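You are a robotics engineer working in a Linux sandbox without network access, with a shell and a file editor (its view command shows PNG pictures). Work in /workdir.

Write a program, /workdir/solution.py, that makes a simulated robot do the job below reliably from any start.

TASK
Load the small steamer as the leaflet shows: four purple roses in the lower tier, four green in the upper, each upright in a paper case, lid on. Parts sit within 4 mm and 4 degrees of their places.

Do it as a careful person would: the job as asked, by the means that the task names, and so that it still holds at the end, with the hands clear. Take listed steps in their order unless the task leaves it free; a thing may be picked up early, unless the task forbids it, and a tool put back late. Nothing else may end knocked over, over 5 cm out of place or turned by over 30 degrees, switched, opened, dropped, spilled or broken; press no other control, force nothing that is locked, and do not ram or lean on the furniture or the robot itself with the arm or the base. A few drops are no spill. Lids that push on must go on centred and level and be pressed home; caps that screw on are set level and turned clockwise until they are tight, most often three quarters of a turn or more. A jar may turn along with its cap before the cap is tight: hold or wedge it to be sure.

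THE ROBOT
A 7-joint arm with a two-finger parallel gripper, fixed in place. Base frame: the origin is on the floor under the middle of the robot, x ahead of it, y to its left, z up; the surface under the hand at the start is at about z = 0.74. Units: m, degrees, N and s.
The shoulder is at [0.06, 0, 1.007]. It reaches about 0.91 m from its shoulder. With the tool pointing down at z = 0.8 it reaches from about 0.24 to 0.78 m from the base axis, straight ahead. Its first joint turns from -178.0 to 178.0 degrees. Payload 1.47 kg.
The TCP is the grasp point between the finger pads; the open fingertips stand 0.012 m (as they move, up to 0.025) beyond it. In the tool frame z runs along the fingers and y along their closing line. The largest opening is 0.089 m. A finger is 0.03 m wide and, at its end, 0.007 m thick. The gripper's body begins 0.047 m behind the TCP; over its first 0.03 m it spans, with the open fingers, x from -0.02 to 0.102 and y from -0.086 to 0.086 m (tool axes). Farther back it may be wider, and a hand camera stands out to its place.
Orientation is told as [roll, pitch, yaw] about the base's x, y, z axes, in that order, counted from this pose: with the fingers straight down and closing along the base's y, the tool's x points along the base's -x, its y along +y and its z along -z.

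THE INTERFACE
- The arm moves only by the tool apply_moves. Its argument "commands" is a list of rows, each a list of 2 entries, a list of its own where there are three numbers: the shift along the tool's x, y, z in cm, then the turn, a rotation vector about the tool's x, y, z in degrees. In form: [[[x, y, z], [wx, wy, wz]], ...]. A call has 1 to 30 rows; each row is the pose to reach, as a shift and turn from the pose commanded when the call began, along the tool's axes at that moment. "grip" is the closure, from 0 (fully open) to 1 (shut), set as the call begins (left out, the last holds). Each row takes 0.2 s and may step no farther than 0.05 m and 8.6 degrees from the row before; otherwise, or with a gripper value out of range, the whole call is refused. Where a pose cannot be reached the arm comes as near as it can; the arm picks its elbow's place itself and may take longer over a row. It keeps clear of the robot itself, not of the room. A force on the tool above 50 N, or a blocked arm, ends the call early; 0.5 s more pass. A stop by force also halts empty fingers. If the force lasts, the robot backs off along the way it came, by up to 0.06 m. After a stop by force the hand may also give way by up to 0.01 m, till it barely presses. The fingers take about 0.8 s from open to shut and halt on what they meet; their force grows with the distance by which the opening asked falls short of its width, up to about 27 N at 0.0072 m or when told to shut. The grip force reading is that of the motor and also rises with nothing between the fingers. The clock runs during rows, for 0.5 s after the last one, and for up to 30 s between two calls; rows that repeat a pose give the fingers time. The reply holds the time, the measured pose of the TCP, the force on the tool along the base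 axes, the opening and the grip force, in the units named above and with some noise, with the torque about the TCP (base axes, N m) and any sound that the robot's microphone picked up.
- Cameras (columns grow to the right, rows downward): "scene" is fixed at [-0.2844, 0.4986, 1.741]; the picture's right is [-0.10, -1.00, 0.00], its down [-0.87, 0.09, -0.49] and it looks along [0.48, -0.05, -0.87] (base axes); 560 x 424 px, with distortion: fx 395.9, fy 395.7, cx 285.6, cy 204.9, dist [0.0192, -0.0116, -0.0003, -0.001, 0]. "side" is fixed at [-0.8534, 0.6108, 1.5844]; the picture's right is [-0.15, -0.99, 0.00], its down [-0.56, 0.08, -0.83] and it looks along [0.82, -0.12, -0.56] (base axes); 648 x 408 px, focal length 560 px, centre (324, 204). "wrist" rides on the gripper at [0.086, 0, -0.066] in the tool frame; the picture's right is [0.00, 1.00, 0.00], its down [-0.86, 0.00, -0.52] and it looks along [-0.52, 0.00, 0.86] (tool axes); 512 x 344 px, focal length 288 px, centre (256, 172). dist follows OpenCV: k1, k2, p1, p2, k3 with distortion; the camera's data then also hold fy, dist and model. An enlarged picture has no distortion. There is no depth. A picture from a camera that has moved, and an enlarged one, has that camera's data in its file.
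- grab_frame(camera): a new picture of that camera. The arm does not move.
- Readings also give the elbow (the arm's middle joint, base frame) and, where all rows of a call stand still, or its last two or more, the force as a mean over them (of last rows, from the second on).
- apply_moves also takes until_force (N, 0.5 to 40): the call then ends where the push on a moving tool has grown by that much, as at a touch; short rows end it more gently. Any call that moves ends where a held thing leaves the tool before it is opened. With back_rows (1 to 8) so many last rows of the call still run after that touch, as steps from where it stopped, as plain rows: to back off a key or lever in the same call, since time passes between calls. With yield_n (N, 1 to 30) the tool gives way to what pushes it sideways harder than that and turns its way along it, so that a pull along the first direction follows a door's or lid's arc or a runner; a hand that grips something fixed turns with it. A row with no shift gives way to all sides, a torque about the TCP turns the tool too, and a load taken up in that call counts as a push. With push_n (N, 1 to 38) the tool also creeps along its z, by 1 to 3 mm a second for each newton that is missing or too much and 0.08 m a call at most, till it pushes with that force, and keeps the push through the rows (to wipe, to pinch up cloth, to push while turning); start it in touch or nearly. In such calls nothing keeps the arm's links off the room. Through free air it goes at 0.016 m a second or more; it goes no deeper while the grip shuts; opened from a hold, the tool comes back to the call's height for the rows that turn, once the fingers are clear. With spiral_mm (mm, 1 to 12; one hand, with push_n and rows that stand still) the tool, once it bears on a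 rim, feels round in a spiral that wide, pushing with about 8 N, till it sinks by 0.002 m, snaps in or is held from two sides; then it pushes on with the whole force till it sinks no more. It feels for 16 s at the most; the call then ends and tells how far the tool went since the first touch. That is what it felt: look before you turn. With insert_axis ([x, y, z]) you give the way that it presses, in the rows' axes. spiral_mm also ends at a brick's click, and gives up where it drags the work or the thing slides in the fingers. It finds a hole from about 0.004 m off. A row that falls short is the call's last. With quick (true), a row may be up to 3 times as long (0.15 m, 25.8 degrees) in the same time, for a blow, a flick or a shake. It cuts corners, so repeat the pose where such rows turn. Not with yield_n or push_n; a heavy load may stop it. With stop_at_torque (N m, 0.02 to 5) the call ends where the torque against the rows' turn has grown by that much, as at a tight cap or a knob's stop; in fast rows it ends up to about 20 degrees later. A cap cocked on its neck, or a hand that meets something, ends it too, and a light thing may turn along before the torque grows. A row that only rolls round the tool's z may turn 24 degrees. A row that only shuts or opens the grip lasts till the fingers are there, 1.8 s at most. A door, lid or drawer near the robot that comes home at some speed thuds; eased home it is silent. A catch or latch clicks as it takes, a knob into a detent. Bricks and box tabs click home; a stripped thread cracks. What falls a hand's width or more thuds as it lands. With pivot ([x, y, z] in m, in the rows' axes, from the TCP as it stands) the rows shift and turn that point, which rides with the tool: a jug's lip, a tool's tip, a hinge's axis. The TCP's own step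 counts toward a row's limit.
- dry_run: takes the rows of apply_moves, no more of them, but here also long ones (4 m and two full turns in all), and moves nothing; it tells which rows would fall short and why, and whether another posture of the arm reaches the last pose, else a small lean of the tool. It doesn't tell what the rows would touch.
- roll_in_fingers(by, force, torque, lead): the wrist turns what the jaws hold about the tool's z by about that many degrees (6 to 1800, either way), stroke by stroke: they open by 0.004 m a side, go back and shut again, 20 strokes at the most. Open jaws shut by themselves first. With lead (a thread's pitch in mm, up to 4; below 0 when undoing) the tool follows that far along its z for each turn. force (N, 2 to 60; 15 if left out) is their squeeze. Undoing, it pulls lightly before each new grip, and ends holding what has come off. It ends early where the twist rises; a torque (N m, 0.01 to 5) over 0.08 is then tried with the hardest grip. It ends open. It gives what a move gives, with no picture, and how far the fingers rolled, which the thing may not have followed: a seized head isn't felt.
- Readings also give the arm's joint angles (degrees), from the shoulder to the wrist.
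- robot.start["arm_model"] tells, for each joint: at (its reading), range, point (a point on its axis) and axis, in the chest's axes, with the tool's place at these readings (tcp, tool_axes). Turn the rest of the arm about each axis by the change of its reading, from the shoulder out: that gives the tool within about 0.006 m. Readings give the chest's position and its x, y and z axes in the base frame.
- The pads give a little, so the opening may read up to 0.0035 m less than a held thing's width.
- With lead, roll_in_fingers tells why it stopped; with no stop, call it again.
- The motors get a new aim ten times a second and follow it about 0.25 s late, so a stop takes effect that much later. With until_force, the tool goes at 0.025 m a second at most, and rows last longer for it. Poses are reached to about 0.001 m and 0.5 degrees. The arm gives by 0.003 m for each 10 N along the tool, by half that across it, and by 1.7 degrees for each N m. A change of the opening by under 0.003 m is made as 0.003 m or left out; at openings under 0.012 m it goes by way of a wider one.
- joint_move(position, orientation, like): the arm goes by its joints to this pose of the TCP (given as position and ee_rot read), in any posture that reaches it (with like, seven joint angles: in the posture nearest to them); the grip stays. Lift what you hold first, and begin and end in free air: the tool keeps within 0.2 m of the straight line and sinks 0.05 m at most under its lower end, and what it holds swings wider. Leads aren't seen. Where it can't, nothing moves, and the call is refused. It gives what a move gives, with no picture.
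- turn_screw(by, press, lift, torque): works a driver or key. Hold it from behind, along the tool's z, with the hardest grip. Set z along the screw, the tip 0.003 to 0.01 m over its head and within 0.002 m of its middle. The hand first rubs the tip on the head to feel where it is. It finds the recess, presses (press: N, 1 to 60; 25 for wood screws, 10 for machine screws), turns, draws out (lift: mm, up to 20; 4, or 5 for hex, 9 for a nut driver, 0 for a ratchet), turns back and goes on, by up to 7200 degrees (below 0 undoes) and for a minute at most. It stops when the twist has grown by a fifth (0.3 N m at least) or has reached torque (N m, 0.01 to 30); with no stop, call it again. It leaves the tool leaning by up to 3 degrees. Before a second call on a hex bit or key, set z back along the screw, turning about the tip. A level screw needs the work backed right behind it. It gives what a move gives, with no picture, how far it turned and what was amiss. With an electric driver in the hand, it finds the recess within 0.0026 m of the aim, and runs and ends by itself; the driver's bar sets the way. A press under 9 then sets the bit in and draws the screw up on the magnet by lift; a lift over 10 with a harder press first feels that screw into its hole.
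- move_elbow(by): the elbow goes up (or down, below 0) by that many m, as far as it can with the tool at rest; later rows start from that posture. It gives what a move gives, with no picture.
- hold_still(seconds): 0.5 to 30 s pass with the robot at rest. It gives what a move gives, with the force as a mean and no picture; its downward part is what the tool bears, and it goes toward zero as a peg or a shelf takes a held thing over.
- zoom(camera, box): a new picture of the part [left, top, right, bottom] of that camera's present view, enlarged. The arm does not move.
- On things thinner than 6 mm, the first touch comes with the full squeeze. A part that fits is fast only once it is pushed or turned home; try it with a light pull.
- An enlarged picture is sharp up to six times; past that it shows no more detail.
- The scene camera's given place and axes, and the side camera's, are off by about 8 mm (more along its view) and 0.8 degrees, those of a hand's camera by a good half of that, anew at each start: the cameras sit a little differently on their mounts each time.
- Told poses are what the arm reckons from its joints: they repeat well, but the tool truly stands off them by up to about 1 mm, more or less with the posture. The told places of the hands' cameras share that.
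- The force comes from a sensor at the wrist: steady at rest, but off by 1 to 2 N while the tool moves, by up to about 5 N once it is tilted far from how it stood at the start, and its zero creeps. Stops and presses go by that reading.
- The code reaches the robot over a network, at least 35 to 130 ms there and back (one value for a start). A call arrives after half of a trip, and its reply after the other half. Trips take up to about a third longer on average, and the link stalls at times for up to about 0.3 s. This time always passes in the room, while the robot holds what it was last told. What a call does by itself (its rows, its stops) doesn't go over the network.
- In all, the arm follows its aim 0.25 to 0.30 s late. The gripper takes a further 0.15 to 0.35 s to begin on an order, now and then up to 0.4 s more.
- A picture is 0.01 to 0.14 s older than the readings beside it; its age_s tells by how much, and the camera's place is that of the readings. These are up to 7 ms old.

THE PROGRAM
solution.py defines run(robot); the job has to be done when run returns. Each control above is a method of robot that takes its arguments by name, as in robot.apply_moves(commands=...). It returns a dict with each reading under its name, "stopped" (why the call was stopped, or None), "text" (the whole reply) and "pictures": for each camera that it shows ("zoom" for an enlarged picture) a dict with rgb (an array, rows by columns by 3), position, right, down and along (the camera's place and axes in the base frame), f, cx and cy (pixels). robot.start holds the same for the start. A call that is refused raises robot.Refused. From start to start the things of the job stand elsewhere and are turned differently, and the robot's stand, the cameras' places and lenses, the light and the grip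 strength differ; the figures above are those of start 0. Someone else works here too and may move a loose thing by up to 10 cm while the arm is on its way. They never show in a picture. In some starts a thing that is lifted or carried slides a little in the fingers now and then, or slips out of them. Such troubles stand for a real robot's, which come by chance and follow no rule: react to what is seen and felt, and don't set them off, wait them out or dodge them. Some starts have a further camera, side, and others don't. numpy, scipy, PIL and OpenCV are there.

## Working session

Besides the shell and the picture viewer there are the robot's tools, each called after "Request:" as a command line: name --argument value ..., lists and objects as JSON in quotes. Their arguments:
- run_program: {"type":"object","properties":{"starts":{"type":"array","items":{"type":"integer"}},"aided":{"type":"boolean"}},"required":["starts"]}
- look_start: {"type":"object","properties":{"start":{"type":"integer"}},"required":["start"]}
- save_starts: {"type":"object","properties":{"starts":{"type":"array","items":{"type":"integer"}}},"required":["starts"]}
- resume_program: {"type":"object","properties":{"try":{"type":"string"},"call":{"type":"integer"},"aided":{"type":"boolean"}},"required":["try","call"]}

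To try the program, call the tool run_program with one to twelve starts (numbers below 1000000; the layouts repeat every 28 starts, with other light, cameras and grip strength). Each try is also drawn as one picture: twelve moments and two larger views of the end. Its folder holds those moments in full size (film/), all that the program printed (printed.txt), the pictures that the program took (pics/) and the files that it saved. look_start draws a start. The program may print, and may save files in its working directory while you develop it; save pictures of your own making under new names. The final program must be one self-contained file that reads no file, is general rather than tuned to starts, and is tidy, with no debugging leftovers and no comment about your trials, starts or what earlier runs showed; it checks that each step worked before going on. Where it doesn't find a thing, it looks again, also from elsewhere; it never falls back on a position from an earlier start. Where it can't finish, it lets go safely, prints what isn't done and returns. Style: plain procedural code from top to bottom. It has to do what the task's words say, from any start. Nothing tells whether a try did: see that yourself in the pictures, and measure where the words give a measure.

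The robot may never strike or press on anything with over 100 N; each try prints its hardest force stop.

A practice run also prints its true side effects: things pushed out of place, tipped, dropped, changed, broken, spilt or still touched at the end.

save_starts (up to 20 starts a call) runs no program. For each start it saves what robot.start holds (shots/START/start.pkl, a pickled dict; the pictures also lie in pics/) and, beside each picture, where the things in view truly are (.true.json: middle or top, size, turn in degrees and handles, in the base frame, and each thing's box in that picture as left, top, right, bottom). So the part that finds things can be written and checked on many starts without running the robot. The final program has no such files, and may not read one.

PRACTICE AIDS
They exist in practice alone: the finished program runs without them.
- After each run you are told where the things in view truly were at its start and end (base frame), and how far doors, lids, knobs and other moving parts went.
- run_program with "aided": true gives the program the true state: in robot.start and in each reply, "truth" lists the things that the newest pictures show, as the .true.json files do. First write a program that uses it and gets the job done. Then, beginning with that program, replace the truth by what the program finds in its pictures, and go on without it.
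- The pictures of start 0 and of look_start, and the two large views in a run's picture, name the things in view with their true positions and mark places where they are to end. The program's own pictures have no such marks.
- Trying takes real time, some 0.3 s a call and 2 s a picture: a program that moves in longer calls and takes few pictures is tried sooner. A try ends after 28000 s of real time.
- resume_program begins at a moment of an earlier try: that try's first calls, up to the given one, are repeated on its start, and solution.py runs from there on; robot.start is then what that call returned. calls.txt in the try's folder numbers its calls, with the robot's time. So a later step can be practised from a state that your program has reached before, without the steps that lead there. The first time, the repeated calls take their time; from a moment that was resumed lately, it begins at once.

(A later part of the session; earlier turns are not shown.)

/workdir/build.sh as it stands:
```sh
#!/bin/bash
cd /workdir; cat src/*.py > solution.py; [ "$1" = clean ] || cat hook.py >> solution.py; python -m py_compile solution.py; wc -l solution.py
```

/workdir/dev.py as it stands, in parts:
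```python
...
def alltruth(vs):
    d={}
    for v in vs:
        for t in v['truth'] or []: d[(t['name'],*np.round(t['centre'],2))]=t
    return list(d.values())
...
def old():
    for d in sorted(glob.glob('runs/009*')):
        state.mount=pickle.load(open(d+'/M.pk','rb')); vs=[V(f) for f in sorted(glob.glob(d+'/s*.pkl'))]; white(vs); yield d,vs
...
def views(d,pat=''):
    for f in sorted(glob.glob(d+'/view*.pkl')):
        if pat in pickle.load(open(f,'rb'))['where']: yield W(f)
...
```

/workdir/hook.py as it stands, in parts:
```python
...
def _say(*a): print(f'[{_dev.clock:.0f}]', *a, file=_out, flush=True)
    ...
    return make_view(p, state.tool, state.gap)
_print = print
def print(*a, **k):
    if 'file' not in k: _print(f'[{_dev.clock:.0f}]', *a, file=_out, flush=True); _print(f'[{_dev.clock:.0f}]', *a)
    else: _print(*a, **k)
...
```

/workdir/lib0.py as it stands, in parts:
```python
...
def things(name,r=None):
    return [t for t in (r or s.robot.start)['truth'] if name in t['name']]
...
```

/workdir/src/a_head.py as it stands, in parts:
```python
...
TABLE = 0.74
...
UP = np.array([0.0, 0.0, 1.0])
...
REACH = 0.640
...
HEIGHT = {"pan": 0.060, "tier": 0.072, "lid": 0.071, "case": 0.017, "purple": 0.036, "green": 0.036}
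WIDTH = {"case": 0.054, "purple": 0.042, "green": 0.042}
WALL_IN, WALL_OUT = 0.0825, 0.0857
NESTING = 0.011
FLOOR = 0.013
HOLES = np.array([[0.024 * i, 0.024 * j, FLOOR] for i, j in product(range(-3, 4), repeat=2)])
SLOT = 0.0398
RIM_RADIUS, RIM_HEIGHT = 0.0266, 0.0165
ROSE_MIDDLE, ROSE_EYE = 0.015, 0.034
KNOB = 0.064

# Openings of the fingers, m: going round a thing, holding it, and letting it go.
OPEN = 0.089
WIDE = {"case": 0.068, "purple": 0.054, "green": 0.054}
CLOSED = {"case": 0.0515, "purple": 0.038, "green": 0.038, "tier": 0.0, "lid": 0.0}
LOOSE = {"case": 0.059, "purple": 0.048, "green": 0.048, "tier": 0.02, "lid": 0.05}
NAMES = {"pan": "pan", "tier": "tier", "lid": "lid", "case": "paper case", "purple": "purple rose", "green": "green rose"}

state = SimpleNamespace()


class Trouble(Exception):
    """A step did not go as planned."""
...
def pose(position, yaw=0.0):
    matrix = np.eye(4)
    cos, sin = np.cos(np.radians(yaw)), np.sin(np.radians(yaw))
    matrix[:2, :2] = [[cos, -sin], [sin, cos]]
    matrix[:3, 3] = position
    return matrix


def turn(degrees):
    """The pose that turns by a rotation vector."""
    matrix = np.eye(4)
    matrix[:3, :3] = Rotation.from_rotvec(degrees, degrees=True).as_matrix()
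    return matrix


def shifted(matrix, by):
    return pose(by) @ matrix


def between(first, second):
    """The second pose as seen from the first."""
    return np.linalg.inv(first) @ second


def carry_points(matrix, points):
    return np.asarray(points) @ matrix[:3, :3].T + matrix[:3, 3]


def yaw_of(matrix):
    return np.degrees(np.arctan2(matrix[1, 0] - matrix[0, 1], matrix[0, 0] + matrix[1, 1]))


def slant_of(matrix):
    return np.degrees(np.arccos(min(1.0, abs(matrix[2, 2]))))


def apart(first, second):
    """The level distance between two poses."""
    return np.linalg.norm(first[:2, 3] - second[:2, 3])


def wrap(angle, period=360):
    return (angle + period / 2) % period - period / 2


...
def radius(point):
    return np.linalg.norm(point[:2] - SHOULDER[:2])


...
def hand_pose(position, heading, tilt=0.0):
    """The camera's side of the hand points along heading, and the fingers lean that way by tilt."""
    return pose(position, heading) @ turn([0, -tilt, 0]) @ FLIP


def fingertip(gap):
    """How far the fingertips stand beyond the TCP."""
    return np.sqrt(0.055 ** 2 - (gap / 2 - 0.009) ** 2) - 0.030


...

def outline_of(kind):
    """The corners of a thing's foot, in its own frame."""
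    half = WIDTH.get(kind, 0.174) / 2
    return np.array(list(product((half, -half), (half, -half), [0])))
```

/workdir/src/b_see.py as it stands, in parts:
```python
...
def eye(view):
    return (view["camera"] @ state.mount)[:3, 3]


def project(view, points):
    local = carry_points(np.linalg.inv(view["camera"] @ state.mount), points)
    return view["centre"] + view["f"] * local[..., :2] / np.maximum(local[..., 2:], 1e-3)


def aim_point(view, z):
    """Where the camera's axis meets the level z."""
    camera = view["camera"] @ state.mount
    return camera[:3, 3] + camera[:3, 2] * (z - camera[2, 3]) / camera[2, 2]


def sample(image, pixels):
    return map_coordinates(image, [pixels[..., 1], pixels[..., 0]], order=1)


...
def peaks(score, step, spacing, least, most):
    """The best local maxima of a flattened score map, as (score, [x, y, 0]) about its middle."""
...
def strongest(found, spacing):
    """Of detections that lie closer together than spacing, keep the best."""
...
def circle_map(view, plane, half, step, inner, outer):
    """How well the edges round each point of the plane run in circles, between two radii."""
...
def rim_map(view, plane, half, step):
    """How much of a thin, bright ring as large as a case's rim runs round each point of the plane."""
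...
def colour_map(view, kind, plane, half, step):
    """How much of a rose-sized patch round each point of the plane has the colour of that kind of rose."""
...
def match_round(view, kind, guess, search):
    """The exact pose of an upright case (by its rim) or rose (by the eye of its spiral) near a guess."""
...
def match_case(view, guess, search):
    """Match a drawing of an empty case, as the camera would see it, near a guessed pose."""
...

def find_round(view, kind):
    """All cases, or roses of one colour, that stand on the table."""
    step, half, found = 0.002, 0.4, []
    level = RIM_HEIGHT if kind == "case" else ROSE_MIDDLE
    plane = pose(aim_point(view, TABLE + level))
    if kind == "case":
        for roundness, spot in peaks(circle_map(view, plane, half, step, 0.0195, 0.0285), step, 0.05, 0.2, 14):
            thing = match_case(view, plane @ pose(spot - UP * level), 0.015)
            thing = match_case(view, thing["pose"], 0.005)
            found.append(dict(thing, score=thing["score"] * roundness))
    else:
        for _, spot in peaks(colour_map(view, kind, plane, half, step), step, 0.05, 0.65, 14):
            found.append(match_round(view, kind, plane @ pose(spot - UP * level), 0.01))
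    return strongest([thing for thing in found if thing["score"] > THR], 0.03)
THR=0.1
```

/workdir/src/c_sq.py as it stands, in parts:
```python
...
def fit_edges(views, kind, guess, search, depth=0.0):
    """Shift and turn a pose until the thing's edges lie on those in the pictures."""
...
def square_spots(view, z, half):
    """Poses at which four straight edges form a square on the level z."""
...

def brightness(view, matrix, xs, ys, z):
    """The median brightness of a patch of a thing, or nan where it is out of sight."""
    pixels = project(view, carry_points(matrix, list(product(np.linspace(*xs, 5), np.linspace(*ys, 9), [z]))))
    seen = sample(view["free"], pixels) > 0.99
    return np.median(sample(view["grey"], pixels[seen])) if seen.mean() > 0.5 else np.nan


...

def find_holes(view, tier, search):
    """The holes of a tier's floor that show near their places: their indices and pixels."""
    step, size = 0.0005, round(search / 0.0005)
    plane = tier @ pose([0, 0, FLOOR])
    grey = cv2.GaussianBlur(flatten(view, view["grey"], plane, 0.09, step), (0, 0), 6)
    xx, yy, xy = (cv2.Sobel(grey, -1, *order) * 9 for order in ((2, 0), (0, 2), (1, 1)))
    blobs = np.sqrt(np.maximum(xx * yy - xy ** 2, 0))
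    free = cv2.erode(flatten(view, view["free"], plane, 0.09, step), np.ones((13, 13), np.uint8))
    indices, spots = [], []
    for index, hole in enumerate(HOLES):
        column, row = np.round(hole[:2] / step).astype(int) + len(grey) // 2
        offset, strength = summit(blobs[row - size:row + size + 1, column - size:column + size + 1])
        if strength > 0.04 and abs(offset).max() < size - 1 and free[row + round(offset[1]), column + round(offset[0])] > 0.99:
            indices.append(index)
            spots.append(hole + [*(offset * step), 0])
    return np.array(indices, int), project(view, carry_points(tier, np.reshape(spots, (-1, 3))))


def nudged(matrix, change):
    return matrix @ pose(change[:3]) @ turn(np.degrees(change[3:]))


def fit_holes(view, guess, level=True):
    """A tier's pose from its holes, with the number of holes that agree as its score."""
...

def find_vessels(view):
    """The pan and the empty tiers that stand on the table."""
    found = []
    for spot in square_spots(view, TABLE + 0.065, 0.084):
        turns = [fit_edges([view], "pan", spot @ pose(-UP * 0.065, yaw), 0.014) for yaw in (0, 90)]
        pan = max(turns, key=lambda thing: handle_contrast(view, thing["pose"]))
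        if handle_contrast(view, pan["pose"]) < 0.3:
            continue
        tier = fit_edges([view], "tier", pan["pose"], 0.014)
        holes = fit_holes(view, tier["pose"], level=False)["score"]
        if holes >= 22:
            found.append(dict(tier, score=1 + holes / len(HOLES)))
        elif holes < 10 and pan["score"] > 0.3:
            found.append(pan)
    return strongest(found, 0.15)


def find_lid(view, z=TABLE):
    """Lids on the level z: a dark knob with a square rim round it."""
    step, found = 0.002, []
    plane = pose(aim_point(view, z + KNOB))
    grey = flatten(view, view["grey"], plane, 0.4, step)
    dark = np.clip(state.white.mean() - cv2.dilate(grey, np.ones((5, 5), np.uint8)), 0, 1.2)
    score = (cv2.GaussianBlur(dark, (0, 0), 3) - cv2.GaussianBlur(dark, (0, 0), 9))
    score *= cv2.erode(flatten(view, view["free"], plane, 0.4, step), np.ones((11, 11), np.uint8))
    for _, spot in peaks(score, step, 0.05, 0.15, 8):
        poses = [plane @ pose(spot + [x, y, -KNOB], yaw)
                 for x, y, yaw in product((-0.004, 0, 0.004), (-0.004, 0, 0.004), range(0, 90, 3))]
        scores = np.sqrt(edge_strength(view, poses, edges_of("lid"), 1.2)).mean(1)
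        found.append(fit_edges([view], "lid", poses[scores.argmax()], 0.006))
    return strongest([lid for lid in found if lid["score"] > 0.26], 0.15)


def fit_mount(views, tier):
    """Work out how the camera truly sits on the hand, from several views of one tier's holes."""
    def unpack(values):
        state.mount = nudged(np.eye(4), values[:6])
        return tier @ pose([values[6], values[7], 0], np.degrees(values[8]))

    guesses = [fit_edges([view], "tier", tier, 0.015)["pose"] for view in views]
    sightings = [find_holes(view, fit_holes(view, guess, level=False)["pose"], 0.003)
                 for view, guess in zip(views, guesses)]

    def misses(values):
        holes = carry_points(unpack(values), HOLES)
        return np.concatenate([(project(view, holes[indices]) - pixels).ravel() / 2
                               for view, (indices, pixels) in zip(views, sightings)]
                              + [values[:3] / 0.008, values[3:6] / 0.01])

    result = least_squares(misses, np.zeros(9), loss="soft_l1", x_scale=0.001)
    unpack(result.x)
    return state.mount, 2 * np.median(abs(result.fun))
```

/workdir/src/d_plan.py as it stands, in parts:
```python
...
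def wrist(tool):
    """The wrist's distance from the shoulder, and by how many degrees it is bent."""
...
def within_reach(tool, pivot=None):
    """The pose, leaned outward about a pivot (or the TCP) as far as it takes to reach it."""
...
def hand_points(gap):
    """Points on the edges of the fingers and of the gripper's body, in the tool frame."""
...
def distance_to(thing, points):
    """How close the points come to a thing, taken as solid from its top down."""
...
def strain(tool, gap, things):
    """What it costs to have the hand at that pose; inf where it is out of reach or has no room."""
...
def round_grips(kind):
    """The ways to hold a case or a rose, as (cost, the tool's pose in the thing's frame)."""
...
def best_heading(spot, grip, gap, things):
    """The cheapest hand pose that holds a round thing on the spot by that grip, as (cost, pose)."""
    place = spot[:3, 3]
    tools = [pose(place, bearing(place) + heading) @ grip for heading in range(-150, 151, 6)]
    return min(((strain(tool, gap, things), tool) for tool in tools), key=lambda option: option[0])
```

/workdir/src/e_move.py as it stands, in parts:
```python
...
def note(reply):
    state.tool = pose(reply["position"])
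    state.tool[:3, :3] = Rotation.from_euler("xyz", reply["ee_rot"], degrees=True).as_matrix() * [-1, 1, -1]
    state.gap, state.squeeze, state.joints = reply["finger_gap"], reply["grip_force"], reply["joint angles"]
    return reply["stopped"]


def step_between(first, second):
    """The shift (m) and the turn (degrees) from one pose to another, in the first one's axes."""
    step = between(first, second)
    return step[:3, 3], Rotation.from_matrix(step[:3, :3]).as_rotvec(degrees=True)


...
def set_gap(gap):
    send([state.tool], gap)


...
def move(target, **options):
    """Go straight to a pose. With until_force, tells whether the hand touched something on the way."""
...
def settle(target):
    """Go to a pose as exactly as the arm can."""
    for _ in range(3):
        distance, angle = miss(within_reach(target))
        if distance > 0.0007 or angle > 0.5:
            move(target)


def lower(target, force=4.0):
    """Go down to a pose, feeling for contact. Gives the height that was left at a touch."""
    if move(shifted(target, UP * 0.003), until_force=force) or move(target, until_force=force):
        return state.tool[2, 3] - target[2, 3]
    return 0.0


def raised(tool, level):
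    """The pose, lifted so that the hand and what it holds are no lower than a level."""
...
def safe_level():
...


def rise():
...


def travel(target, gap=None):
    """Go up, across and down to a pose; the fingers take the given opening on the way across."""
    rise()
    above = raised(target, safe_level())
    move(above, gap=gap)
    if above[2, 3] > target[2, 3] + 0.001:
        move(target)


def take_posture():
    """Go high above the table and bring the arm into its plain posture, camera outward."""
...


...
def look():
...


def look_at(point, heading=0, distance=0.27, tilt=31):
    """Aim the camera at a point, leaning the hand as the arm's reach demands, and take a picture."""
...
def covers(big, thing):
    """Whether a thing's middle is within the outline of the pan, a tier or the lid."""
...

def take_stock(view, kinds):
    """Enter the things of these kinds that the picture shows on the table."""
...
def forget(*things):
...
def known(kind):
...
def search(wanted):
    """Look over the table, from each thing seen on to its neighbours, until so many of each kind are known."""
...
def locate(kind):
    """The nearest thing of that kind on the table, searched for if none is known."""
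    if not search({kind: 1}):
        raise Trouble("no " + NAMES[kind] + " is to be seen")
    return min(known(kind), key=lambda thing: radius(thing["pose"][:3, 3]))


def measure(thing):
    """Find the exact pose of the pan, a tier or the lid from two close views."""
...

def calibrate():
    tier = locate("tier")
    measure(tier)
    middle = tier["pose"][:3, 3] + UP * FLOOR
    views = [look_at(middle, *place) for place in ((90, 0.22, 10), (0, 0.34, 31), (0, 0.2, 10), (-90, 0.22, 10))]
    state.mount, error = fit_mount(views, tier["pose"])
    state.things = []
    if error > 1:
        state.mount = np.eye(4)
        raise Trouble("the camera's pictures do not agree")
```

```bash
cd /workdir && python - <<'E'
s=open('src/b_see.py').read()
i=s.index('def find_round')
s=s[:i]+'''def find_round(view, kind):
    """All upright cases, or roses of one colour, that stand on the table."""
    step, half, guesses = 0.002, 0.4, []
    level = RIM_HEIGHT if kind == "case" else ROSE_MIDDLE
    plane = pose(aim_point(view, TABLE + level))
    if kind == "case":
        for roundness, spot in peaks(circle_map(view, plane, half, step, 0.0195, 0.0285), step, 0.05, 0.3, 14):
            rough = match_case(view, match_case(view, plane @ pose(spot - UP * level), 0.015)["pose"], 0.005)
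            if rough["score"] * roundness > 0.28:
                guesses.append(rough["pose"])
    else:
        for _, spot in peaks(colour_map(view, kind, plane, half, step), step, 0.05, 0.65, 14):
            guesses.append(plane @ pose(spot - UP * level))
    found = [match_round(view, kind, guess, 0.008) for guess in guesses]
    return strongest([thing for thing in found if thing["score"] > MATCH], 0.03)
'''
open('src/b_see.py','w').write(s)
s=open('src/a_head.py').read()
s=s.replace("KNOB = 0.064\n","KNOB = 0.064\n\n# The least score at which a case's rim or a rose's spiral counts as seen.\nMATCH = 0.33\n")
open('src/a_head.py','w').write(s)
s=open('src/c_sq.py').read()
i=s.index('def brightness'); j=s.index('def find_holes')
s=s[:i]+s[j:]
i=s.index('def find_vessels'); j=s.index('def find_lid')
s=s[:i]+'''def find_vessels(view):
    """The pan and the empty tiers that stand on the table: a tier has holes in its floor, the pan none."""
    found = []
    for spot in square_spots(view, TABLE + 0.065, 0.084):
        pan, tier = (max((fit_edges([view], kind, spot @ pose(-UP * 0.065, yaw), 0.014) for yaw in (0, 90)),
                         key=lambda thing: thing["score"]) for kind in ("pan", "tier"))
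        holes = fit_holes(view, tier["pose"], level=False)["score"]
        in_sight = sample(view["free"], project(view, carry_points(pan["pose"], HOLES))).mean()
        if holes >= 15:
            found.append(dict(tier,holes=holes,sight=in_sight))
        elif holes < 12 and in_sight > 0.8:
            found.append(dict(pan,holes=holes,sight=in_sight))
    return strongest([thing for thing in found if thing["score"] > 0.2], 0.15)


'''+s[j:]
open('src/c_sq.py','w').write(s)
E
cat > t2.py <<'E'
from dev import *
def sets():
    for d,vs in old(): yield d,vs
    for d in sorted(glob.glob('runs/021*')):
        yield d,(v for v in list(range(0)))
        for v in views(d):
            if ('search' in v['where'] or 'measure' in v['where'] or 'calib' in v['where']) and not state.stack and hasattr(state,'white') and int(v['name'][-7:-4])<22: yield d,[v]
t0=time.time(); n=0; last=None
for d,vs in sets():
    vs=list(vs); tr=alltruth(vs)
    if d!=last: print('\n',d); last=d
    for v in vs:
        n+=1
        for f in find_vessels(v):
            near=[t for t in tr if 'steamer' in t['name'] and np.linalg.norm(np.array(t['centre'][:2])-f['pose'][:2,3])<0.03]
            ok=near and f['kind'] in near[0]['name'] and abs(wrap(near[0]['yaw']-yaw_of(f['pose']),180))<6
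            print(('' if ok else 'BAD:'+(near[0]['name'][-4:]+f"{wrap(near[0]['yaw']-yaw_of(f['pose']),180):.0f}" if near else '')+':')+f"{f['kind'][0]}{f['score']:.2f}/{f['holes']}/{f['sight']:.1f}",end=' ')
print((time.time()-t0)/n)
E
python t2.py
```

```text
 runs/009_start0
t0.48/48/1.0 p0.47/0/1.0 BAD::p0.24/2/0.9 BAD::t0.22/25/0.8 t0.43/48/1.0 BAD::p0.23/0/0.8 t0.29/34/0.9 BAD::p0.26/0/1.0 BAD::p0.24/3/1.0 BAD::p0.21/0/1.0 BAD::p0.22/4/1.0 
 runs/009_start1
t0.44/42/1.0 t0.40/42/1.0 p0.49/0/1.0 t0.21/29/0.8 t0.48/48/1.0 BAD::p0.20/0/1.0 BAD::p0.20/4/1.0 BAD::p0.21/4/1.0 
 runs/009_start2
t0.36/36/1.0 t0.45/48/1.0 p0.36/0/1.0 p0.39/0/1.0 t0.38/42/1.0 t0.38/48/1.0 BAD::p0.21/0/1.0 
 runs/009_start4
t0.32/42/1.0 t0.39/39/1.0 p0.45/0/1.0 BAD::t0.23/35/1.0 t0.45/47/1.0 p0.24/0/1.0 BAD::p0.24/4/1.0 BAD::p0.20/0/1.0 BAD::p0.23/3/1.0 
 runs/009_start5
BAD::p0.20/0/1.0 t0.45/49/1.0 BAD::p0.23/4/0.9 t0.42/42/1.0 BAD: pan90:p0.28/4/0.9 BAD::p0.20/0/1.0 p0.44/0/1.0 t0.38/32/0.8 BAD::p0.20/3/1.0 t0.41/46/1.0 BAD::p0.22/5/1.0 BAD::p0.24/5/1.0 BAD::p0.22/0/1.0 BAD::p0.22/3/1.0 
 runs/009_start8
t0.44/47/1.0 BAD::p0.28/3/1.0 BAD::p0.21/3/1.0 p0.48/0/1.0 t0.40/42/1.0 t0.31/42/1.0 t0.50/45/1.0 p0.32/0/0.9 BAD::t0.22/20/0.9 BAD::p0.20/0/1.0 BAD::p0.22/4/1.0 BAD::p0.23/3/1.0 
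 runs/021_start22
t0.48/46/1.0 t0.46/43/1.0 t0.43/46/1.0 t0.38/47/1.0 t0.46/48/1.0 t0.33/43/1.0 t0.39/47/1.0 t0.49/47/1.0 BAD::p0.23/0/1.0 BAD::p0.21/2/1.0 BAD::p0.20/0/1.0 BAD::p0.22/0/1.0 BAD::p0.23/0/0.9 BAD::p0.21/0/1.0 t0.36/45/0.9 t0.47/46/1.0 p0.42/5/0.9 BAD::p0.24/0/1.0 p0.40/0/1.0 p0.45/0/1.0 t0.45/42/1.0 t0.44/46/1.0 
 runs/021_start3
t0.45/49/1.0 p0.31/0/0.9 t0.36/46/1.0 t0.38/45/1.0 t0.43/47/1.0 t0.36/46/1.0 t0.37/46/1.0 t0.42/46/1.0 t0.35/46/1.0 t0.36/46/1.0 t0.42/46/1.0 t0.35/44/1.0 t0.36/46/1.0 t0.42/47/1.0 t0.35/44/1.0 t0.37/46/1.0 t0.42/47/1.0 t0.34/44/1.0 t0.36/47/1.0 BAD::p0.23/0/1.0 t0.43/47/1.0 t0.36/45/1.0 t0.37/47/1.0 
 runs/021_start8
BAD::p0.23/0/1.0 BAD::p0.21/3/1.0 BAD::p0.23/5/1.0 t0.42/48/1.0 BAD::p0.24/3/1.0 BAD::p0.24/0/1.0 t0.33/39/1.0 t0.36/40/1.0 t0.41/46/1.0 p0.38/0/1.0 BAD::p0.20/4/1.0 t0.34/37/1.0 t0.35/40/1.0 t0.29/38/0.9 t0.38/46/1.0 t0.25/40/1.0 t0.34/35/1.0 t0.41/48/1.0 p0.39/0/1.0 BAD::p0.21/0/1.0 t0.32/34/1.0 t0.35/39/1.0 t0.31/33/1.0 t0.38/48/1.0 t0.25/37/1.0 t0.33/46/1.0 t0.48/47/1.0 p0.41/0/1.0 BAD::p0.22/3/1.0 BAD::p0.24/5/1.0 BAD::p0.23/2/1.0 1.8370044231414795
```

```bash
cd /workdir && python - <<'E'
import pickle
s=pickle.load(open('shots/0/start.pkl','rb'))
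for j in s['arm_model']['joints'] if isinstance(s['arm_model'],dict) and 'joints' in s['arm_model'] else [s['arm_model']]: print(j)
E
awk '/VIEW 27/,/VIEW 36/' runs/021_start22/log.txt | sed 's/gap.*q \[/q [/; s/fill\///' | cut -c1-150
```

```text
{'at': [58.51, 0.22, 1.12, 97.08, -0.01, 82.72, -120.37], 'range': [[-175.0, 175.0], [-116.0, 118.0], [-175.0, 175.0], [-3.0, 181.0], [-175.0, 175.0], [-95.0, 178.0], [-175.0, 175.0]], 'point': [[0.06, 0.0, 0.0], [0.06, 0.0, 0.0], [0.0606, 0.0009, 0.293], [0.0871, 0.0462, 0.2928], [0.2639, 0.3478, 0.3262], [0.2639, 0.3478, 0.3262], [0.3023, 0.4134, 0.2291]], 'axis': [[0.0, 0.0, 1.0], [-0.8528, 0.5223, 0.0], [0.002, 0.0032, 1.0], [-0.8628, 0.5056, 0.0001], [0.5015, 0.8558, -0.127], [-0.8628, 0.5056, -0.0001], [-0.0001, -0.0003, -1.0]], 'slides': [False, False, False, False, False, False, False], 'tcp': [0.3023, 0.4134, 0.0794], 'tool_axes': [[-1.0, -0.0001, 0.0001], [-0.0001, 1.0, -0.0003], [-0.0001, -0.0003, -1.0]]}
[207] VIEW 27 inspect/look_at
[213] take_round/travel/move 15 p [ 32. -73.] [473. 902.] err [1.1 0.2 0.2] 0.3 q [ 53   3 -14 127 -25  49  97]  
[215] take_round/travel/move 8 p [ 32. -73.] [472. 815.] err [-0.2 -0.   0. ] 0.2 q [ 57  14 -19 130 -27  36 101]  
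[215] VIEW 28 take_round
[217] take_round/grasp/settle/move 2 p [ 32. -73.] [473. 815.] err [ 0.1 -0.6  0. ] 0.2 q [ 57  14 -19 130 -27  36 101]  
[219] take_round/grasp/lower/move 6 p [ 32. -73.] [474. 773.] err [ 0.2  0.8 -0.3] 0.2 q [ 56  20 -19 130 -28  30 104]  
[221] take_round/grasp/lower/move 3 p [ 32. -73.] [473. 771.] err [-0.5 -0.2  0.3] 0.6 q [ 56  20 -18 131 -27  29 103]  
[222] take_round/grasp/set_q [ 56  20 -18 131 -27  29 103]  
[222] VIEW 29 take_round
[225] take_round/move 7 p [ 32. -73.] [474. 800.] err [ 0.4  0.5 -0.4] 0.0 q [ 56  16 -18 131 -26  33 101]  
[228] set_round/travel/rise/move 12 p [ 32. -73.] [474. 916.] err [-0.4  0.6 -0.3] 0.4 q [ 56   2 -16 125 -24  52  95]  
[232] set_round/travel/move 18 p [14. 30.] [507. 917.] err [-0.3 -0.2  0.3] 0.3 q [ 45   1 -34 131  20  33 -48]  
[236] set_round/travel/move 18 p [ -4. 133.] [541. 916.] err [ 0.9 -0.3  0.2] 0.2 q [  16   32  -34   85   29   86 -152]  
[236] VIEW 30 set_round
[238] set_round/settle/move 6 p [ -3. 132.] [540. 899.] err [-0.1  0.9  0.5] 0.4 q [  17   33  -34   87   29   83 -152]  
[240] set_round/settle/move 3 p [ -4. 133.] [540. 898.] err [-0.4 -0.3 -0.4] 0.2 q [  16   33  -34   88   29   83 -153]  
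[243] set_round/lower/move 9 p [ -4. 133.] [541. 836.] err [0.4 0.2 0.2] 0.2 q [  15   37  -31   91   32   76 -155]  
[244] set_round/lower/move 3 p [ -3. 133.] [541. 835.] err [0.6 0.3 2.4] 0.2 q [  15   37  -31   91   31   75 -155] stopped in row 3: the force on the
[246] set_round/release/set_q [  15   37  -31   91   31   75 -155]  
[248] set_round/release/rise/move 7 p [ -4. 133.] [541. 910.] err [-0.1 -0.7 -0.3] 0.0 q [  14   32  -31   86   28   84 -152]  
[254] inspect/look_at/travel/move 29 p [-7. -0.] [553. 926.] err [0.4 0.3 0.5] 0.2 q [ 55  13 -63 125  22  29 -16]  
[254] VIEW 31 inspect/look_at
[262] take_round/travel/move 21 p [ 50. -73.] [436. 901.] err [-1.1 -0.2 -0.6] 0.3 q [151  36 -97 134  23  48  61]  
[264] take_round/travel/move 7 p [ 50. -73.] [437. 815.] err [ 0.5 -0.5  0.1] 0.2 q [136  36 -77 138  28  34  62]  
[264] VIEW 32 take_round
[265] take_round/grasp/settle/move 2 p [ 50. -73.] [437. 815.] err [-0.3 -0.1  0. ] 0.2 q [136  36 -77 138  28  34  63]  
[268] take_round/grasp/lower/move 6 p [ 50. -73.] [438. 773.] err [-0.1  0.9 -0.3] 0.3 q [127  38 -66 138  32  28  61]  
[269] take_round/grasp/lower/move 3 p [ 50. -73.] [437. 771.] err [ 0.4 -0.8  0.6] 0.3 q [127  38 -65 138  32  27  61]  
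[270] take_round/grasp/set_q [127  38 -65 138  32  27  61]  
[270] VIEW 33 take_round
[272] take_round/move 7 p [ 50. -73.] [438. 800.] err [-0.2  0.5 -0.5] 0.1 q [133  36 -73 138  29  32  63]  
[275] set_round/travel/rise/move 12 p [ 50. -73.] [438. 917.] err [ 0.2 -0.1  0.1] 0.0 q [ 152   36 -100  133   21   50   62]  
[281] set_round/travel/move 26 p [ -11. -133.] [541. 918.] err [1.3 0.4 1.4] 0.1 q [ 43  55 -75  85  34  88 111]  
[281] VIEW 34 set_round
[283] set_round/settle/move 6 p [ -11. -133.] [539. 898.] err [-0.5  0.2 -0.3] 0.1 q [ 44  56 -74  87  35  86 111]  
[287] set_round/lower/move 9 p [ -11. -133.] [539. 835.] err [-0.2  0.4  0. ] 0.1 q [ 43  60 -71  91  39  79 111]  
[288] set_round/lower/move 3 p [ -11. -133.] [540. 835.] err [0.2 0.  2.8] 0.2 q [ 43  60 -71  91  39  79 111] stopped in row 3: the force on the tool
[290] set_round/release/set_q [ 43  60 -71  91  39  79 111]  
[292] set_round/release/rise/move 7 p [ -11. -133.] [540. 911.] err [-0.   0.   0.5] 0.1 q [ 43  54 -75  86  34  87 112]  
[298] inspect/look_at/travel/move 29 p [-7.  0.] [553. 926.] err [ 0.   0.1 -0.4] 0.2 q [ 51  11 -59 125  19  28 -14]  
[298] VIEW 35 inspect/look_at
[308] take_round/travel/move 24 p [-53. -12.] [778. 903.] err [-0.3 -0.   1.3] 0.3 q [-32  64 -49  48  44  61  -2]  
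[310] take_round/travel/move 8 p [-53. -12.] [778. 816.] err [-0.1 -0.1 -0.6] 0.3 q [-31  70 -45  52  45  52  -3]  
[310] VIEW 36 take_round
```

```bash
cd /workdir && python - <<'E'
import re
s=open('src/a_head.py').read()
s=s.replace('''FLOOR = 0.013
HOLES = np.array([[0.024 * i, 0.024 * j, FLOOR] for i, j in product(range(-3, 4), repeat=2)])
''','''FLOOR, HOLE_LEVEL, CASE_FLOOR = 0.015, 0.013, 0.003
HOLES = np.array([[0.024 * i, 0.024 * j, HOLE_LEVEL] for i, j in product(range(-3, 4), repeat=2)])
''')
s=s.replace("\n\n\n\ndef outline_of","\n\n\ndef outline_of")
open('src/a_head.py','w').write(s+"\n")

s=open('src/b_see.py').read()
s+='''

def find_inside(view, tier):
    """The cases and roses in a tier. A rose whose spiral does not face up has a low score."""
    step, half, found = 0.001, 0.064, []
    floor = tier @ pose(UP * FLOOR)
    for _, spot in peaks(rim_map(view, floor @ pose(UP * RIM_HEIGHT), half, step), step, 0.05, MATCH, 5):
        found.append(match_round(view, "case", floor @ pose(spot), 0.003))
    floor = floor @ pose(UP * CASE_FLOOR)
    for kind in ("purple", "green"):
        for _, spot in peaks(colour_map(view, kind, floor @ pose(UP * ROSE_MIDDLE), half, step), step, 0.05, 0.6, 5):
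            found.append(match_round(view, kind, floor @ pose(spot), 0.008))
    return found

'''
open('src/b_see.py','w').write(s)

s=open('src/c_sq.py').read()
s=s.replace("plane = tier @ pose([0, 0, FLOOR])","plane = tier @ pose(UP * HOLE_LEVEL)")
s=s.replace('''        if holes >= 15:
            found.append(dict(tier,holes=holes,sight=in_sight))
        elif holes < 12 and in_sight > 0.8:
            found.append(dict(pan,holes=holes,sight=in_sight))
    return strongest([thing for thing in found if thing["score"] > 0.2], 0.15)
''','''        if holes >= 20 and tier["score"] > 0.27:
            found.append(tier)
        elif holes < 12 and in_sight > 0.8 and pan["score"] > 0.3:
            found.append(pan)
    return strongest(found, 0.15)
''')
i=s.index('def fit_mount')
s=s[:i]+'''def fit_mount(sightings, tier):
    """Fit the camera's true place on the hand to sightings of one tier's holes.

    Gives the tier's pose and the typical miss in pixels.
    """
    def unpack(values):
        state.mount = nudged(np.eye(4), values[:6])
        return tier @ pose([values[6], values[7], 0], np.degrees(values[8]))

    def misses(values):
        holes = carry_points(unpack(values), HOLES)
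        return np.concatenate([(project(view, holes[indices]) - pixels).ravel() / 2
                               for view, indices, pixels in sightings] + [values[:3] / 0.008, values[3:6] / 0.01])

    result = least_squares(misses, np.zeros(9), loss="soft_l1", x_scale=0.001)
    return unpack(result.x), 2 * np.median(abs(result.fun))
'''
open('src/c_sq.py','w').write(s)

s=open('src/e_move.py').read()
s=s.replace('''        if distance > 0.0007 or angle > 0.5:''','''        if distance > 0.0009 or angle > 0.6:''')
s=s.replace('''    move(above, gap=gap)
    if above''','''    move(above, gap=gap)
    if abs(state.joints[2]) > 35:
        note(state.robot.move_elbow(by=0.3))
    if above''')
s=s.replace('''    if not search({kind: 1}):
        raise Trouble("no " + NAMES[kind] + " is to be seen")''','''    if not search({kind: 1}):
        raise Trouble("no " + NAMES[kind] + " is to be seen")''')
i=s.index('def calibrate')
s=s[:i]+'''def look_again(point):
    """Renew what is known of the small things round a point of the table."""
    forget(*(thing for thing in state.things if thing["kind"] in WIDTH and apart(thing["pose"], pose(point)) < 0.08))
    take_stock(look_at(point, distance=0.3), WIDTH)


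def calibrate():
    """Work out how the camera truly sits on the hand, from a tier seen from several sides."""
    tier, sightings, error = locate("tier")["pose"], [], np.inf
    for place in ((0, 0.33, 31), (45, 0.27, 25), (90, 0.24, 12), (0, 0.22, 15), (-45, 0.27, 25), (-90, 0.24, 12)):
        view = look_at(tier[:3, 3] + UP * FLOOR, *place)
        seen = fit_holes(view, fit_edges([view], "tier", tier, 0.015)["pose"], level=False)
        if seen["score"] >= 20:
            sightings.append((view, *find_holes(view, seen["pose"], 0.003)))
            tier, error = fit_mount(sightings, tier)
    state.things = []
    if len(sightings) < 4 or error > 1:
        state.mount = np.eye(4)
        raise Trouble("the pictures of the tier do not agree")
'''
open('src/e_move.py','w').write(s)
E
cat > src/f_job.py <<'E'


# ---------------------------------------------------------------- handling

def others(*things):
    """Everything that the hand has to keep clear of, but for these things."""
    return [other for other in state.things + state.stack + state.inside if not any(other is thing for thing in things)]


def held_pose():
    return state.tool @ state.held["grasp"]


def check_hold(view=None):
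    """Make sure that the thing taken up is still between the fingers."""
    if not state.held:
        return
    kind = state.held["kind"]
    if kind in WIDTH:
        holding = match_round(view or look(), kind, held_pose(), 0.012)["score"] > MATCH
    else:
        holding = state.gap > {"tier": 0.0012, "lid": 0.015}[kind]
    if not holding:
        state.doubts += [state.held["from"][:3, 3]]
        state.held = None
        raise Trouble("the " + NAMES[kind] + " is not in the hand")


def grasp(thing, tool, grip):
    """Go down round a thing and close the fingers on it."""
    settle(shifted(tool, UP * (state.tool[2, 3] - tool[2, 3])))
    if lower(tool) > 0.002:
        state.doubts.append(thing["pose"][:3, 3])
        raise Trouble("something is in the way of the fingers")
    set_gap(CLOSED[thing["kind"]])
    state.held = {"kind": thing["kind"], "grasp": np.linalg.inv(grip), "from": thing["pose"]}
    state.inside = [other for other in state.inside if other is not thing]
    forget(thing)


def release():
    set_gap(LOOSE[state.held["kind"]])
    state.held = None
    rise()


def put_down(tool):
    """Set what is held down gently, with the hand at this pose."""
    travel(shifted(tool, UP * 0.04))
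    lower(tool)
    thing = {"kind": state.held["kind"], "pose": held_pose(), "score": 0.0}
    release()
    if thing["pose"][2, 3] < TABLE + 0.02:
        state.things.append(dict(thing, pose=pose([*thing["pose"][:2, 3], TABLE], yaw_of(thing["pose"]))))


# ---------------------------------------------------------------- tiers and lid

def square_grips(kind):
    """The ways to hold a tier (by a plain wall) or the lid (by its knob), as (cost, tool in its frame)."""
    if kind == "lid":
        return [((tilt / 25) ** 2, hand_pose(UP * 0.052, heading, tilt) @ pose([0, 0, -fingertip(0.03)]))
                for heading, tilt in product(range(0, 360, 15), (0, 8, 15, 22))]
    wall = (WALL_IN + WALL_OUT) / 2
    return [((tilt / 25) ** 2, hand_pose([0, side * wall, HEIGHT[kind] - 0.005], heading, tilt))
            for side, heading, tilt in product((1, -1), (0, 180), (0, 8, 15, 22, 30))]


def leaned_on_wall(tier, grip):
    """The pinch on a tier's wall, leaned across that wall as far as the arm's reach demands."""
    for lean in sorted(range(-25, 26), key=abs):
        tool = tier @ pose(grip[:3, 3]) @ turn([lean, 0, 0]) @ pose(-grip[:3, 3]) @ grip
        if wrist(tool)[0] < REACH - 0.005:
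            break
    return tool


def plan_square(thing, seat):
    """The best grip, the hand's pose for taking the thing, and the seat as the thing is to be turned."""
    kind, plans = thing["kind"], []
    for cost, grip in square_grips(kind):
        tool = within_reach(thing["pose"] @ grip) if kind == "lid" else leaned_on_wall(thing["pose"], grip)
        cost += (step_between(thing["pose"] @ grip, tool)[1] ** 2).sum() / 50
        cost += strain(tool, LOOSE[kind], [other for other in others(thing) if not covers(thing, other)])
        for yaw in range(0, 360, 90 if kind == "lid" else 180):
            turned = seat @ pose([0, 0, 0], yaw)
            plans.append((cost + strain(turned @ grip, LOOSE[kind], []), grip, tool, turned))
    cost, *plan = min(plans, key=lambda plan: plan[0])
    if cost == np.inf:
        raise Trouble("there is no way to take the " + kind)
    return plan


def take_square(thing, seat):
    """Pick up a tier or the lid. Gives the seat, turned as suits the grip."""
    kind = thing["kind"]
    grip, tool, seat = plan_square(thing, seat)
    travel(shifted(tool, UP * 0.055), LOOSE[kind])
    view = look()
    seen = fit_edges([view], kind, thing["pose"], 0.012)
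    if seen["score"] < 0.2 or apart(seen["pose"], thing["pose"]) > 0.005:
        raise Trouble("the " + kind + " has moved")
    if kind == "tier":
        seen = fit_holes(view, seen["pose"])
    grasp(thing, seen["pose"] @ between(thing["pose"], tool), grip)
    move(shifted(state.tool, UP * 0.03))
    check_hold()
    return seat


def seat_square(seat):
    """Carry the held tier or lid to its seat and set it in."""
    travel(shifted(seat, UP * 0.03) @ np.linalg.inv(state.held["grasp"]))
    view = look()
    check_hold()
    if state.held["kind"] == "tier":
        seen = fit_holes(view, held_pose(), level=False)
        if seen["score"] < 8:
            raise Trouble("the tier has shifted in the fingers")
        state.held["grasp"] = between(state.tool, seen["pose"])
    tool = seat @ np.linalg.inv(state.held["grasp"])
    settle(shifted(tool, UP * 0.016))
    if lower(shifted(tool, -UP * 0.001), 5) > 0.014:
        raise Trouble("something is in the way on the steamer")
    release()


def seat_on(part):
    return shifted(part["pose"], UP * (HEIGHT[part["kind"]] - NESTING))


def stack_tier():
    tier = locate("tier")
    if len(state.stack) > 1:
        inspect()
    else:
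        state.things, state.stack = state.things + state.stack, []
        measure(locate("pan"))
        state.stack = [locate("pan")]
        forget(*state.stack)
    measure(tier)
    seat = seat_on(state.stack[-1])
    for _ in range(4):
        seat = take_square(tier, seat)
        seat_square(seat)
        tier = fit_holes(look_at(seat[:3, 3] + UP * FLOOR, distance=0.22), seat, level=False)
        print("tier", tier["score"], between(seat, tier["pose"])[:3, 3] * 1000, slant_of(tier["pose"]))
        if tier["score"] >= 20 and slant_of(tier["pose"]) < 1.8 and tier["pose"][2, 3] < seat[2, 3] + 0.0035:
            state.stack.append(dict(tier, pose=pose([*tier["pose"][:2, 3], seat[2, 3]], yaw_of(tier["pose"]))))
            state.inside = []
            return
        seat = shifted(seat, 0.03 * tier["pose"][:3, 2] * [1, 1, 0])
    raise Trouble("the tier does not sit level")


def put_lid():
    lid = locate("lid")
    inspect()
    measure(lid)
    seat = take_square(lid, seat_on(state.stack[-1]))
    seat_square(seat)
    state.stack.append({"kind": "lid", "pose": seat})
    views = [look_at(seat[:3, 3] + UP * 0.02, heading, tilt=25) for heading in (-45, 45)]
    seen = fit_edges(views, "lid", seat, 0.008, 0.012)
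    print("lid", seen["score"], between(seat, seen["pose"])[:3, 3] * 1000)


# ---------------------------------------------------------------- cases and roses

def inspect():
    """Look into the top tier: where it stands, and what stands in it."""
    tier = state.stack[-1]
    view = look_at(tier["pose"][:3, 3] + UP * FLOOR, distance=0.22)
    seen = fit_holes(view, tier["pose"])
    if seen["score"] < 8:
        raise Trouble("the tier is not where it was")
    tier["pose"] = seen["pose"]
    state.inside = find_inside(view, tier["pose"])


def slots():
    """The four places in the top tier, the farthest first."""
    places = [state.stack[-1]["pose"] @ pose([x, y, FLOOR]) for x, y in product((SLOT, -SLOT), repeat=2)]
    return sorted(places, key=lambda place: -radius(place[:3, 3]))


def standing_at(spot, kind):
    """The thing of that kind which stands at a place in the tier, if any."""
    return next((thing for thing in state.inside if thing["kind"] == kind and apart(thing["pose"], spot) < 0.025), None)


def release_spot(kind, spot, grip):
    """Where a thing is let go: a rose a little above its case, so that the fingers clear the rim."""
    lowest = carry_points(grip, hand_points(0.04))[:, 2].min()
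    return spot if kind == "case" or spot[2, 3] == TABLE else shifted(spot, UP * (HEIGHT["case"] + 0.001 - lowest))


def plan_round(things, spot):
    """Which of the things to bring to the spot, and how: (thing, grip, taking pose, placing pose), or None."""
    kind = things[0]["kind"]
    around = [other for other in others() if apart(other["pose"], spot) > 0.025 or other["kind"] not in WIDTH]
    endings = []
    for cost, grip in round_grips(kind):
        effort, tool = best_heading(release_spot(kind, spot, grip), grip, LOOSE[kind], around)
        if effort < np.inf:
            endings.append((cost + effort, grip, tool))
    plans = []
    for thing, (cost, grip, placing) in product(things, endings):
        effort, taking = best_heading(thing["pose"], grip, WIDE[kind], others(thing))
        plans.append((cost + effort - 25 * radius(thing["pose"][:3, 3]), thing, grip, taking, placing))
    cost, *plan = min(plans, key=lambda plan: plan[0], default=[np.inf])
    return plan if cost < np.inf else None


def take_round(thing, grip, tool):
    kind = thing["kind"]
    travel(shifted(tool, UP * 0.045), WIDE[kind])
    seen = match_round(look(), kind, thing["pose"], 0.012)
    if seen["score"] < MATCH:
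        state.doubts.append(thing["pose"][:3, 3])
        raise Trouble("the " + NAMES[kind] + " has moved")
    tool = shifted(tool, (seen["pose"] - thing["pose"])[:3, 3])
    thing["pose"] = seen["pose"]
    grasp(thing, tool, grip)
    move(shifted(state.tool, UP * 0.03))
    check_hold()


def set_round(tool):
    """Carry the held case or rose over the tier, aim by the tier's holes and set it down."""
    tier = state.stack[-1]["pose"]
    spot = between(tier, tool @ state.held["grasp"])
    travel(raised(tool, safe_level()))
    view = look()
    check_hold(view)
    seen = fit_holes(view, tier)
    if seen["score"] >= 8:
        tier = seen["pose"]
    held = match_round(view, state.held["kind"], held_pose(), 0.012)
    state.held["grasp"] = between(state.tool, held["pose"])
    tool = shifted(tool, (tier @ spot - tool @ state.held["grasp"])[:3, 3])
    settle(raised(tool, safe_level() - 0.018))
    if lower(tool, 3) > 0.012:
        raise Trouble("something is in the way in the tier")
    release()


def free_spot():
    """A clear place on the table, within easy reach, where something stood before."""
    spots = [pose([*seen[:2, 3], TABLE]) for seen in state.seen]
    ring = np.array([[0.03 * np.cos(angle), 0.03 * np.sin(angle), 0] for angle in np.arange(0, 6.3, 0.5)])
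    return max(spots, key=lambda spot: min([0.05] + [distance_to(thing, carry_points(spot, ring)) for thing in others()])
               - 0.1 * abs(radius(spot[:3, 3]) - 0.55))


def bring(kind, spot):
    """Bring a case or a rose from the table to a place in the tier."""
    locate(kind)
    plan = plan_round(known(kind), spot)
    if plan:
        take_round(*plan[:3])
        return set_round(plan[3])
    plan = plan_round(known(kind), free_spot())
    if not plan:
        forget(*known(kind))
        raise Trouble("there is no way to take a " + NAMES[kind])
    take_round(*plan[:3])
    put_down(plan[3])


def shift_case(case, by):
    """Move a case in the tier a little, with the rose that may be in it."""
    around = [other for other in others() if apart(other["pose"], case["pose"]) > 0.025 or other["kind"] not in WIDTH]
    plans = [(*best_heading(case["pose"], grip, SNUG, around), cost, grip) for cost, grip in round_grips("case")]
    effort, tool, _, grip = min(plans, key=lambda plan: plan[0] + plan[2])
    if effort == np.inf:
        raise Trouble("there is no room to move a paper case in the tier")
    travel(raised(tool, safe_level()), SNUG)
    seen = match_round(look(), "case", case["pose"], 0.005)
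    if seen["score"] > MATCH:
        tool = shifted(tool, (seen["pose"] - case["pose"])[:3, 3])
    grasp(case, tool, grip)
    settle(shifted(tool, by + UP * 0.004))
    lower(shifted(tool, by), 3)
    release()


def next_chore(colour, tolerance):
    """What has to be done next in the top tier, as a function and its arguments, or None."""
    for kind in ("case", colour):
        for spot in slots():
            case, rose = standing_at(spot, "case"), standing_at(spot, colour)
            if not standing_at(spot, kind):
                aim = spot if kind == "case" else shifted(spot, 0.5 * (case["pose"] - spot)[:3, 3])
                return bring, kind, aim
            errors = np.array([(thing["pose"] - spot)[:3, 3] * [1, 1, 0] for thing in (case, rose) if thing])
            if np.linalg.norm(errors, axis=1).max() > tolerance and np.linalg.norm(errors.mean(0)) > tolerance / 2:
                return shift_case, case, -errors.mean(0)
    return None


def fill(colour):
    """Put four cases and then four roses into the top tier, and put right what stands amiss."""
    for count in range(24):
        inspect()
        chore = next_chore(colour, 0.0025 if count < 16 else 0.0034)
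        if not chore:
            return
        persist(*chore, tries=1)
    raise Trouble("the tier does not get filled")


# ---------------------------------------------------------------- the job

def recover():
    """Put back what the hand holds, go up, and look again where something went amiss."""
    if state.held:
        put_down(state.held["from"] @ np.linalg.inv(state.held["grasp"]))
    rise()
    if abs(state.joints[2]) > 70 or abs(state.joints[4]) > 100:
        take_posture()
    while state.doubts:
        look_again(state.doubts.pop())


def persist(step, *arguments, tries=5):
    """Carry out a step, starting it anew when something goes wrong. Tells whether it worked."""
    for _ in range(tries):
        try:
            step(*arguments)
            return True
        except Trouble as trouble:
            print("Setback:", trouble)
        recover()
    return False


def run(robot):
    vars(state).update(robot=robot, mount=np.eye(4), held=None, things=[], stack=[], inside=[],
                       seen=[], shades=[], doubts=[])
    note(robot.start)
    take_posture()
    steps = [("measuring the camera", calibrate), ("finding the things", search, ALL_THINGS),
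             ("the lower tier", stack_tier), ("the purple roses", fill, "purple"),
             ("the upper tier", stack_tier), ("the green roses", fill, "green"), ("the lid", put_lid)]
    while steps and persist(*steps[0][1:]):
        steps.pop(0)
    take_posture()
    print("Not done: " + ", ".join(step[0] for step in steps) if steps else "The steamer is loaded.")
E
python - <<'E'
s=open('/workdir/src/a_head.py').read()
s=s.replace('OPEN = 0.089\n','OPEN, SNUG = 0.089, 0.062\n')
s=s.replace('\nstate = Simple','ALL_THINGS = {"pan": 1, "tier": 2, "lid": 1, "case": 8, "purple": 4, "green": 4}\n\nstate = Simple')
open('/workdir/src/a_head.py','w').write(s)
s=open('/workdir/hook.py').read()
s=s.replace("_print = print\n",'''_inspect = inspect
def inspect():
    _inspect()
    print('inside', ' | '.join(' '.join(f"{t['kind'][0]}{t['score']:.2f} {((t['pose']-s)[:2,3]*1000).round(1)}" for t in state.inside if apart(t['pose'], s) < 0.025) for s in slots()), len(state.inside), file=_out, flush=True)
_release = release
def release():
    if _EXTRA and state.held['kind'] in WIDTH:
        k, P = state.held['kind'], held_pose(); S = min(slots(), key=lambda s: apart(s, P))
        a = match_round(look(), k, P, 0.008); set_gap(LOOSE[k]); P2 = P.copy()
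        if k != 'case': P2[2, 3] = S[2, 3] + CASE_FLOOR
        b = match_round(look(), k, P2, 0.008)
        _say('RELEASE', k, 'model', ((P - S)[:3, 3] * 1000).round(1), f"before {a['score']:.2f}", ((a['pose'] - S)[:2, 3] * 1000).round(1), f"after {b['score']:.2f}", ((b['pose'] - S)[:2, 3] * 1000).round(1))
        state.held = None; rise()
    else: _release()
_EXTRA = True
_print = print
''')
open('/workdir/hook.py','w').write(s)
E
./build.sh && python - <<'E'
import sys; sys.path.insert(0,'/workdir')
import os; os.chdir('/workdir')
from dev import *
for v in views('runs/021_start22','inspect'):
    T=fit_holes(v,state.stack[-1]['pose'])['pose']; print([(t['kind'][0],round(float(t['score']),2)) for t in find_inside(v,T)])
E
```

```text
1214 solution.py
[('c', 0.81)]
[('c', 0.83), ('c', 0.83)]
[('c', 0.84), ('c', 0.83), ('c', 0.77)]
[('c', 0.81), ('c', 0.83), ('c', 0.78), ('c', 0.81)]
[('c', 0.82), ('c', 0.84), ('c', 0.77), ('c', 0.72), ('p', 0.73)]
[('c', 0.78), ('c', 0.76), ('c', 0.71), ('c', 0.69), ('c', 0.3), ('p', 0.7), ('p', 0.71)]
[('c', 0.79), ('c', 0.74), ('c', 0.69), ('c', 0.71), ('c', 0.3), ('p', 0.72), ('p', 0.7), ('p', 0.71)]
[('c', 0.72), ('c', 0.73), ('c', 0.7), ('c', 0.68), ('c', 0.3), ('p', 0.64), ('p', 0.71), ('p', 0.72), ('p', 0.71)]
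[('c', 0.72), ('c', 0.68), ('c', 0.7), ('c', 0.66), ('c', 0.29), ('p', 0.68), ('p', 0.68), ('p', 0.7), ('p', 0.72)]
[('c', 0.85)]
[('c', 0.85), ('c', 0.82)]
[('c', 0.84), ('c', 0.83), ('c', 0.75)]
```

```bash
cd /workdir && sed -i 's/half, step), step, 0.05, MATCH, 5):/half, step), step, 0.05, 0.42, 5):/' src/b_see.py && ./build.sh
```

```text
1214 solution.py
```

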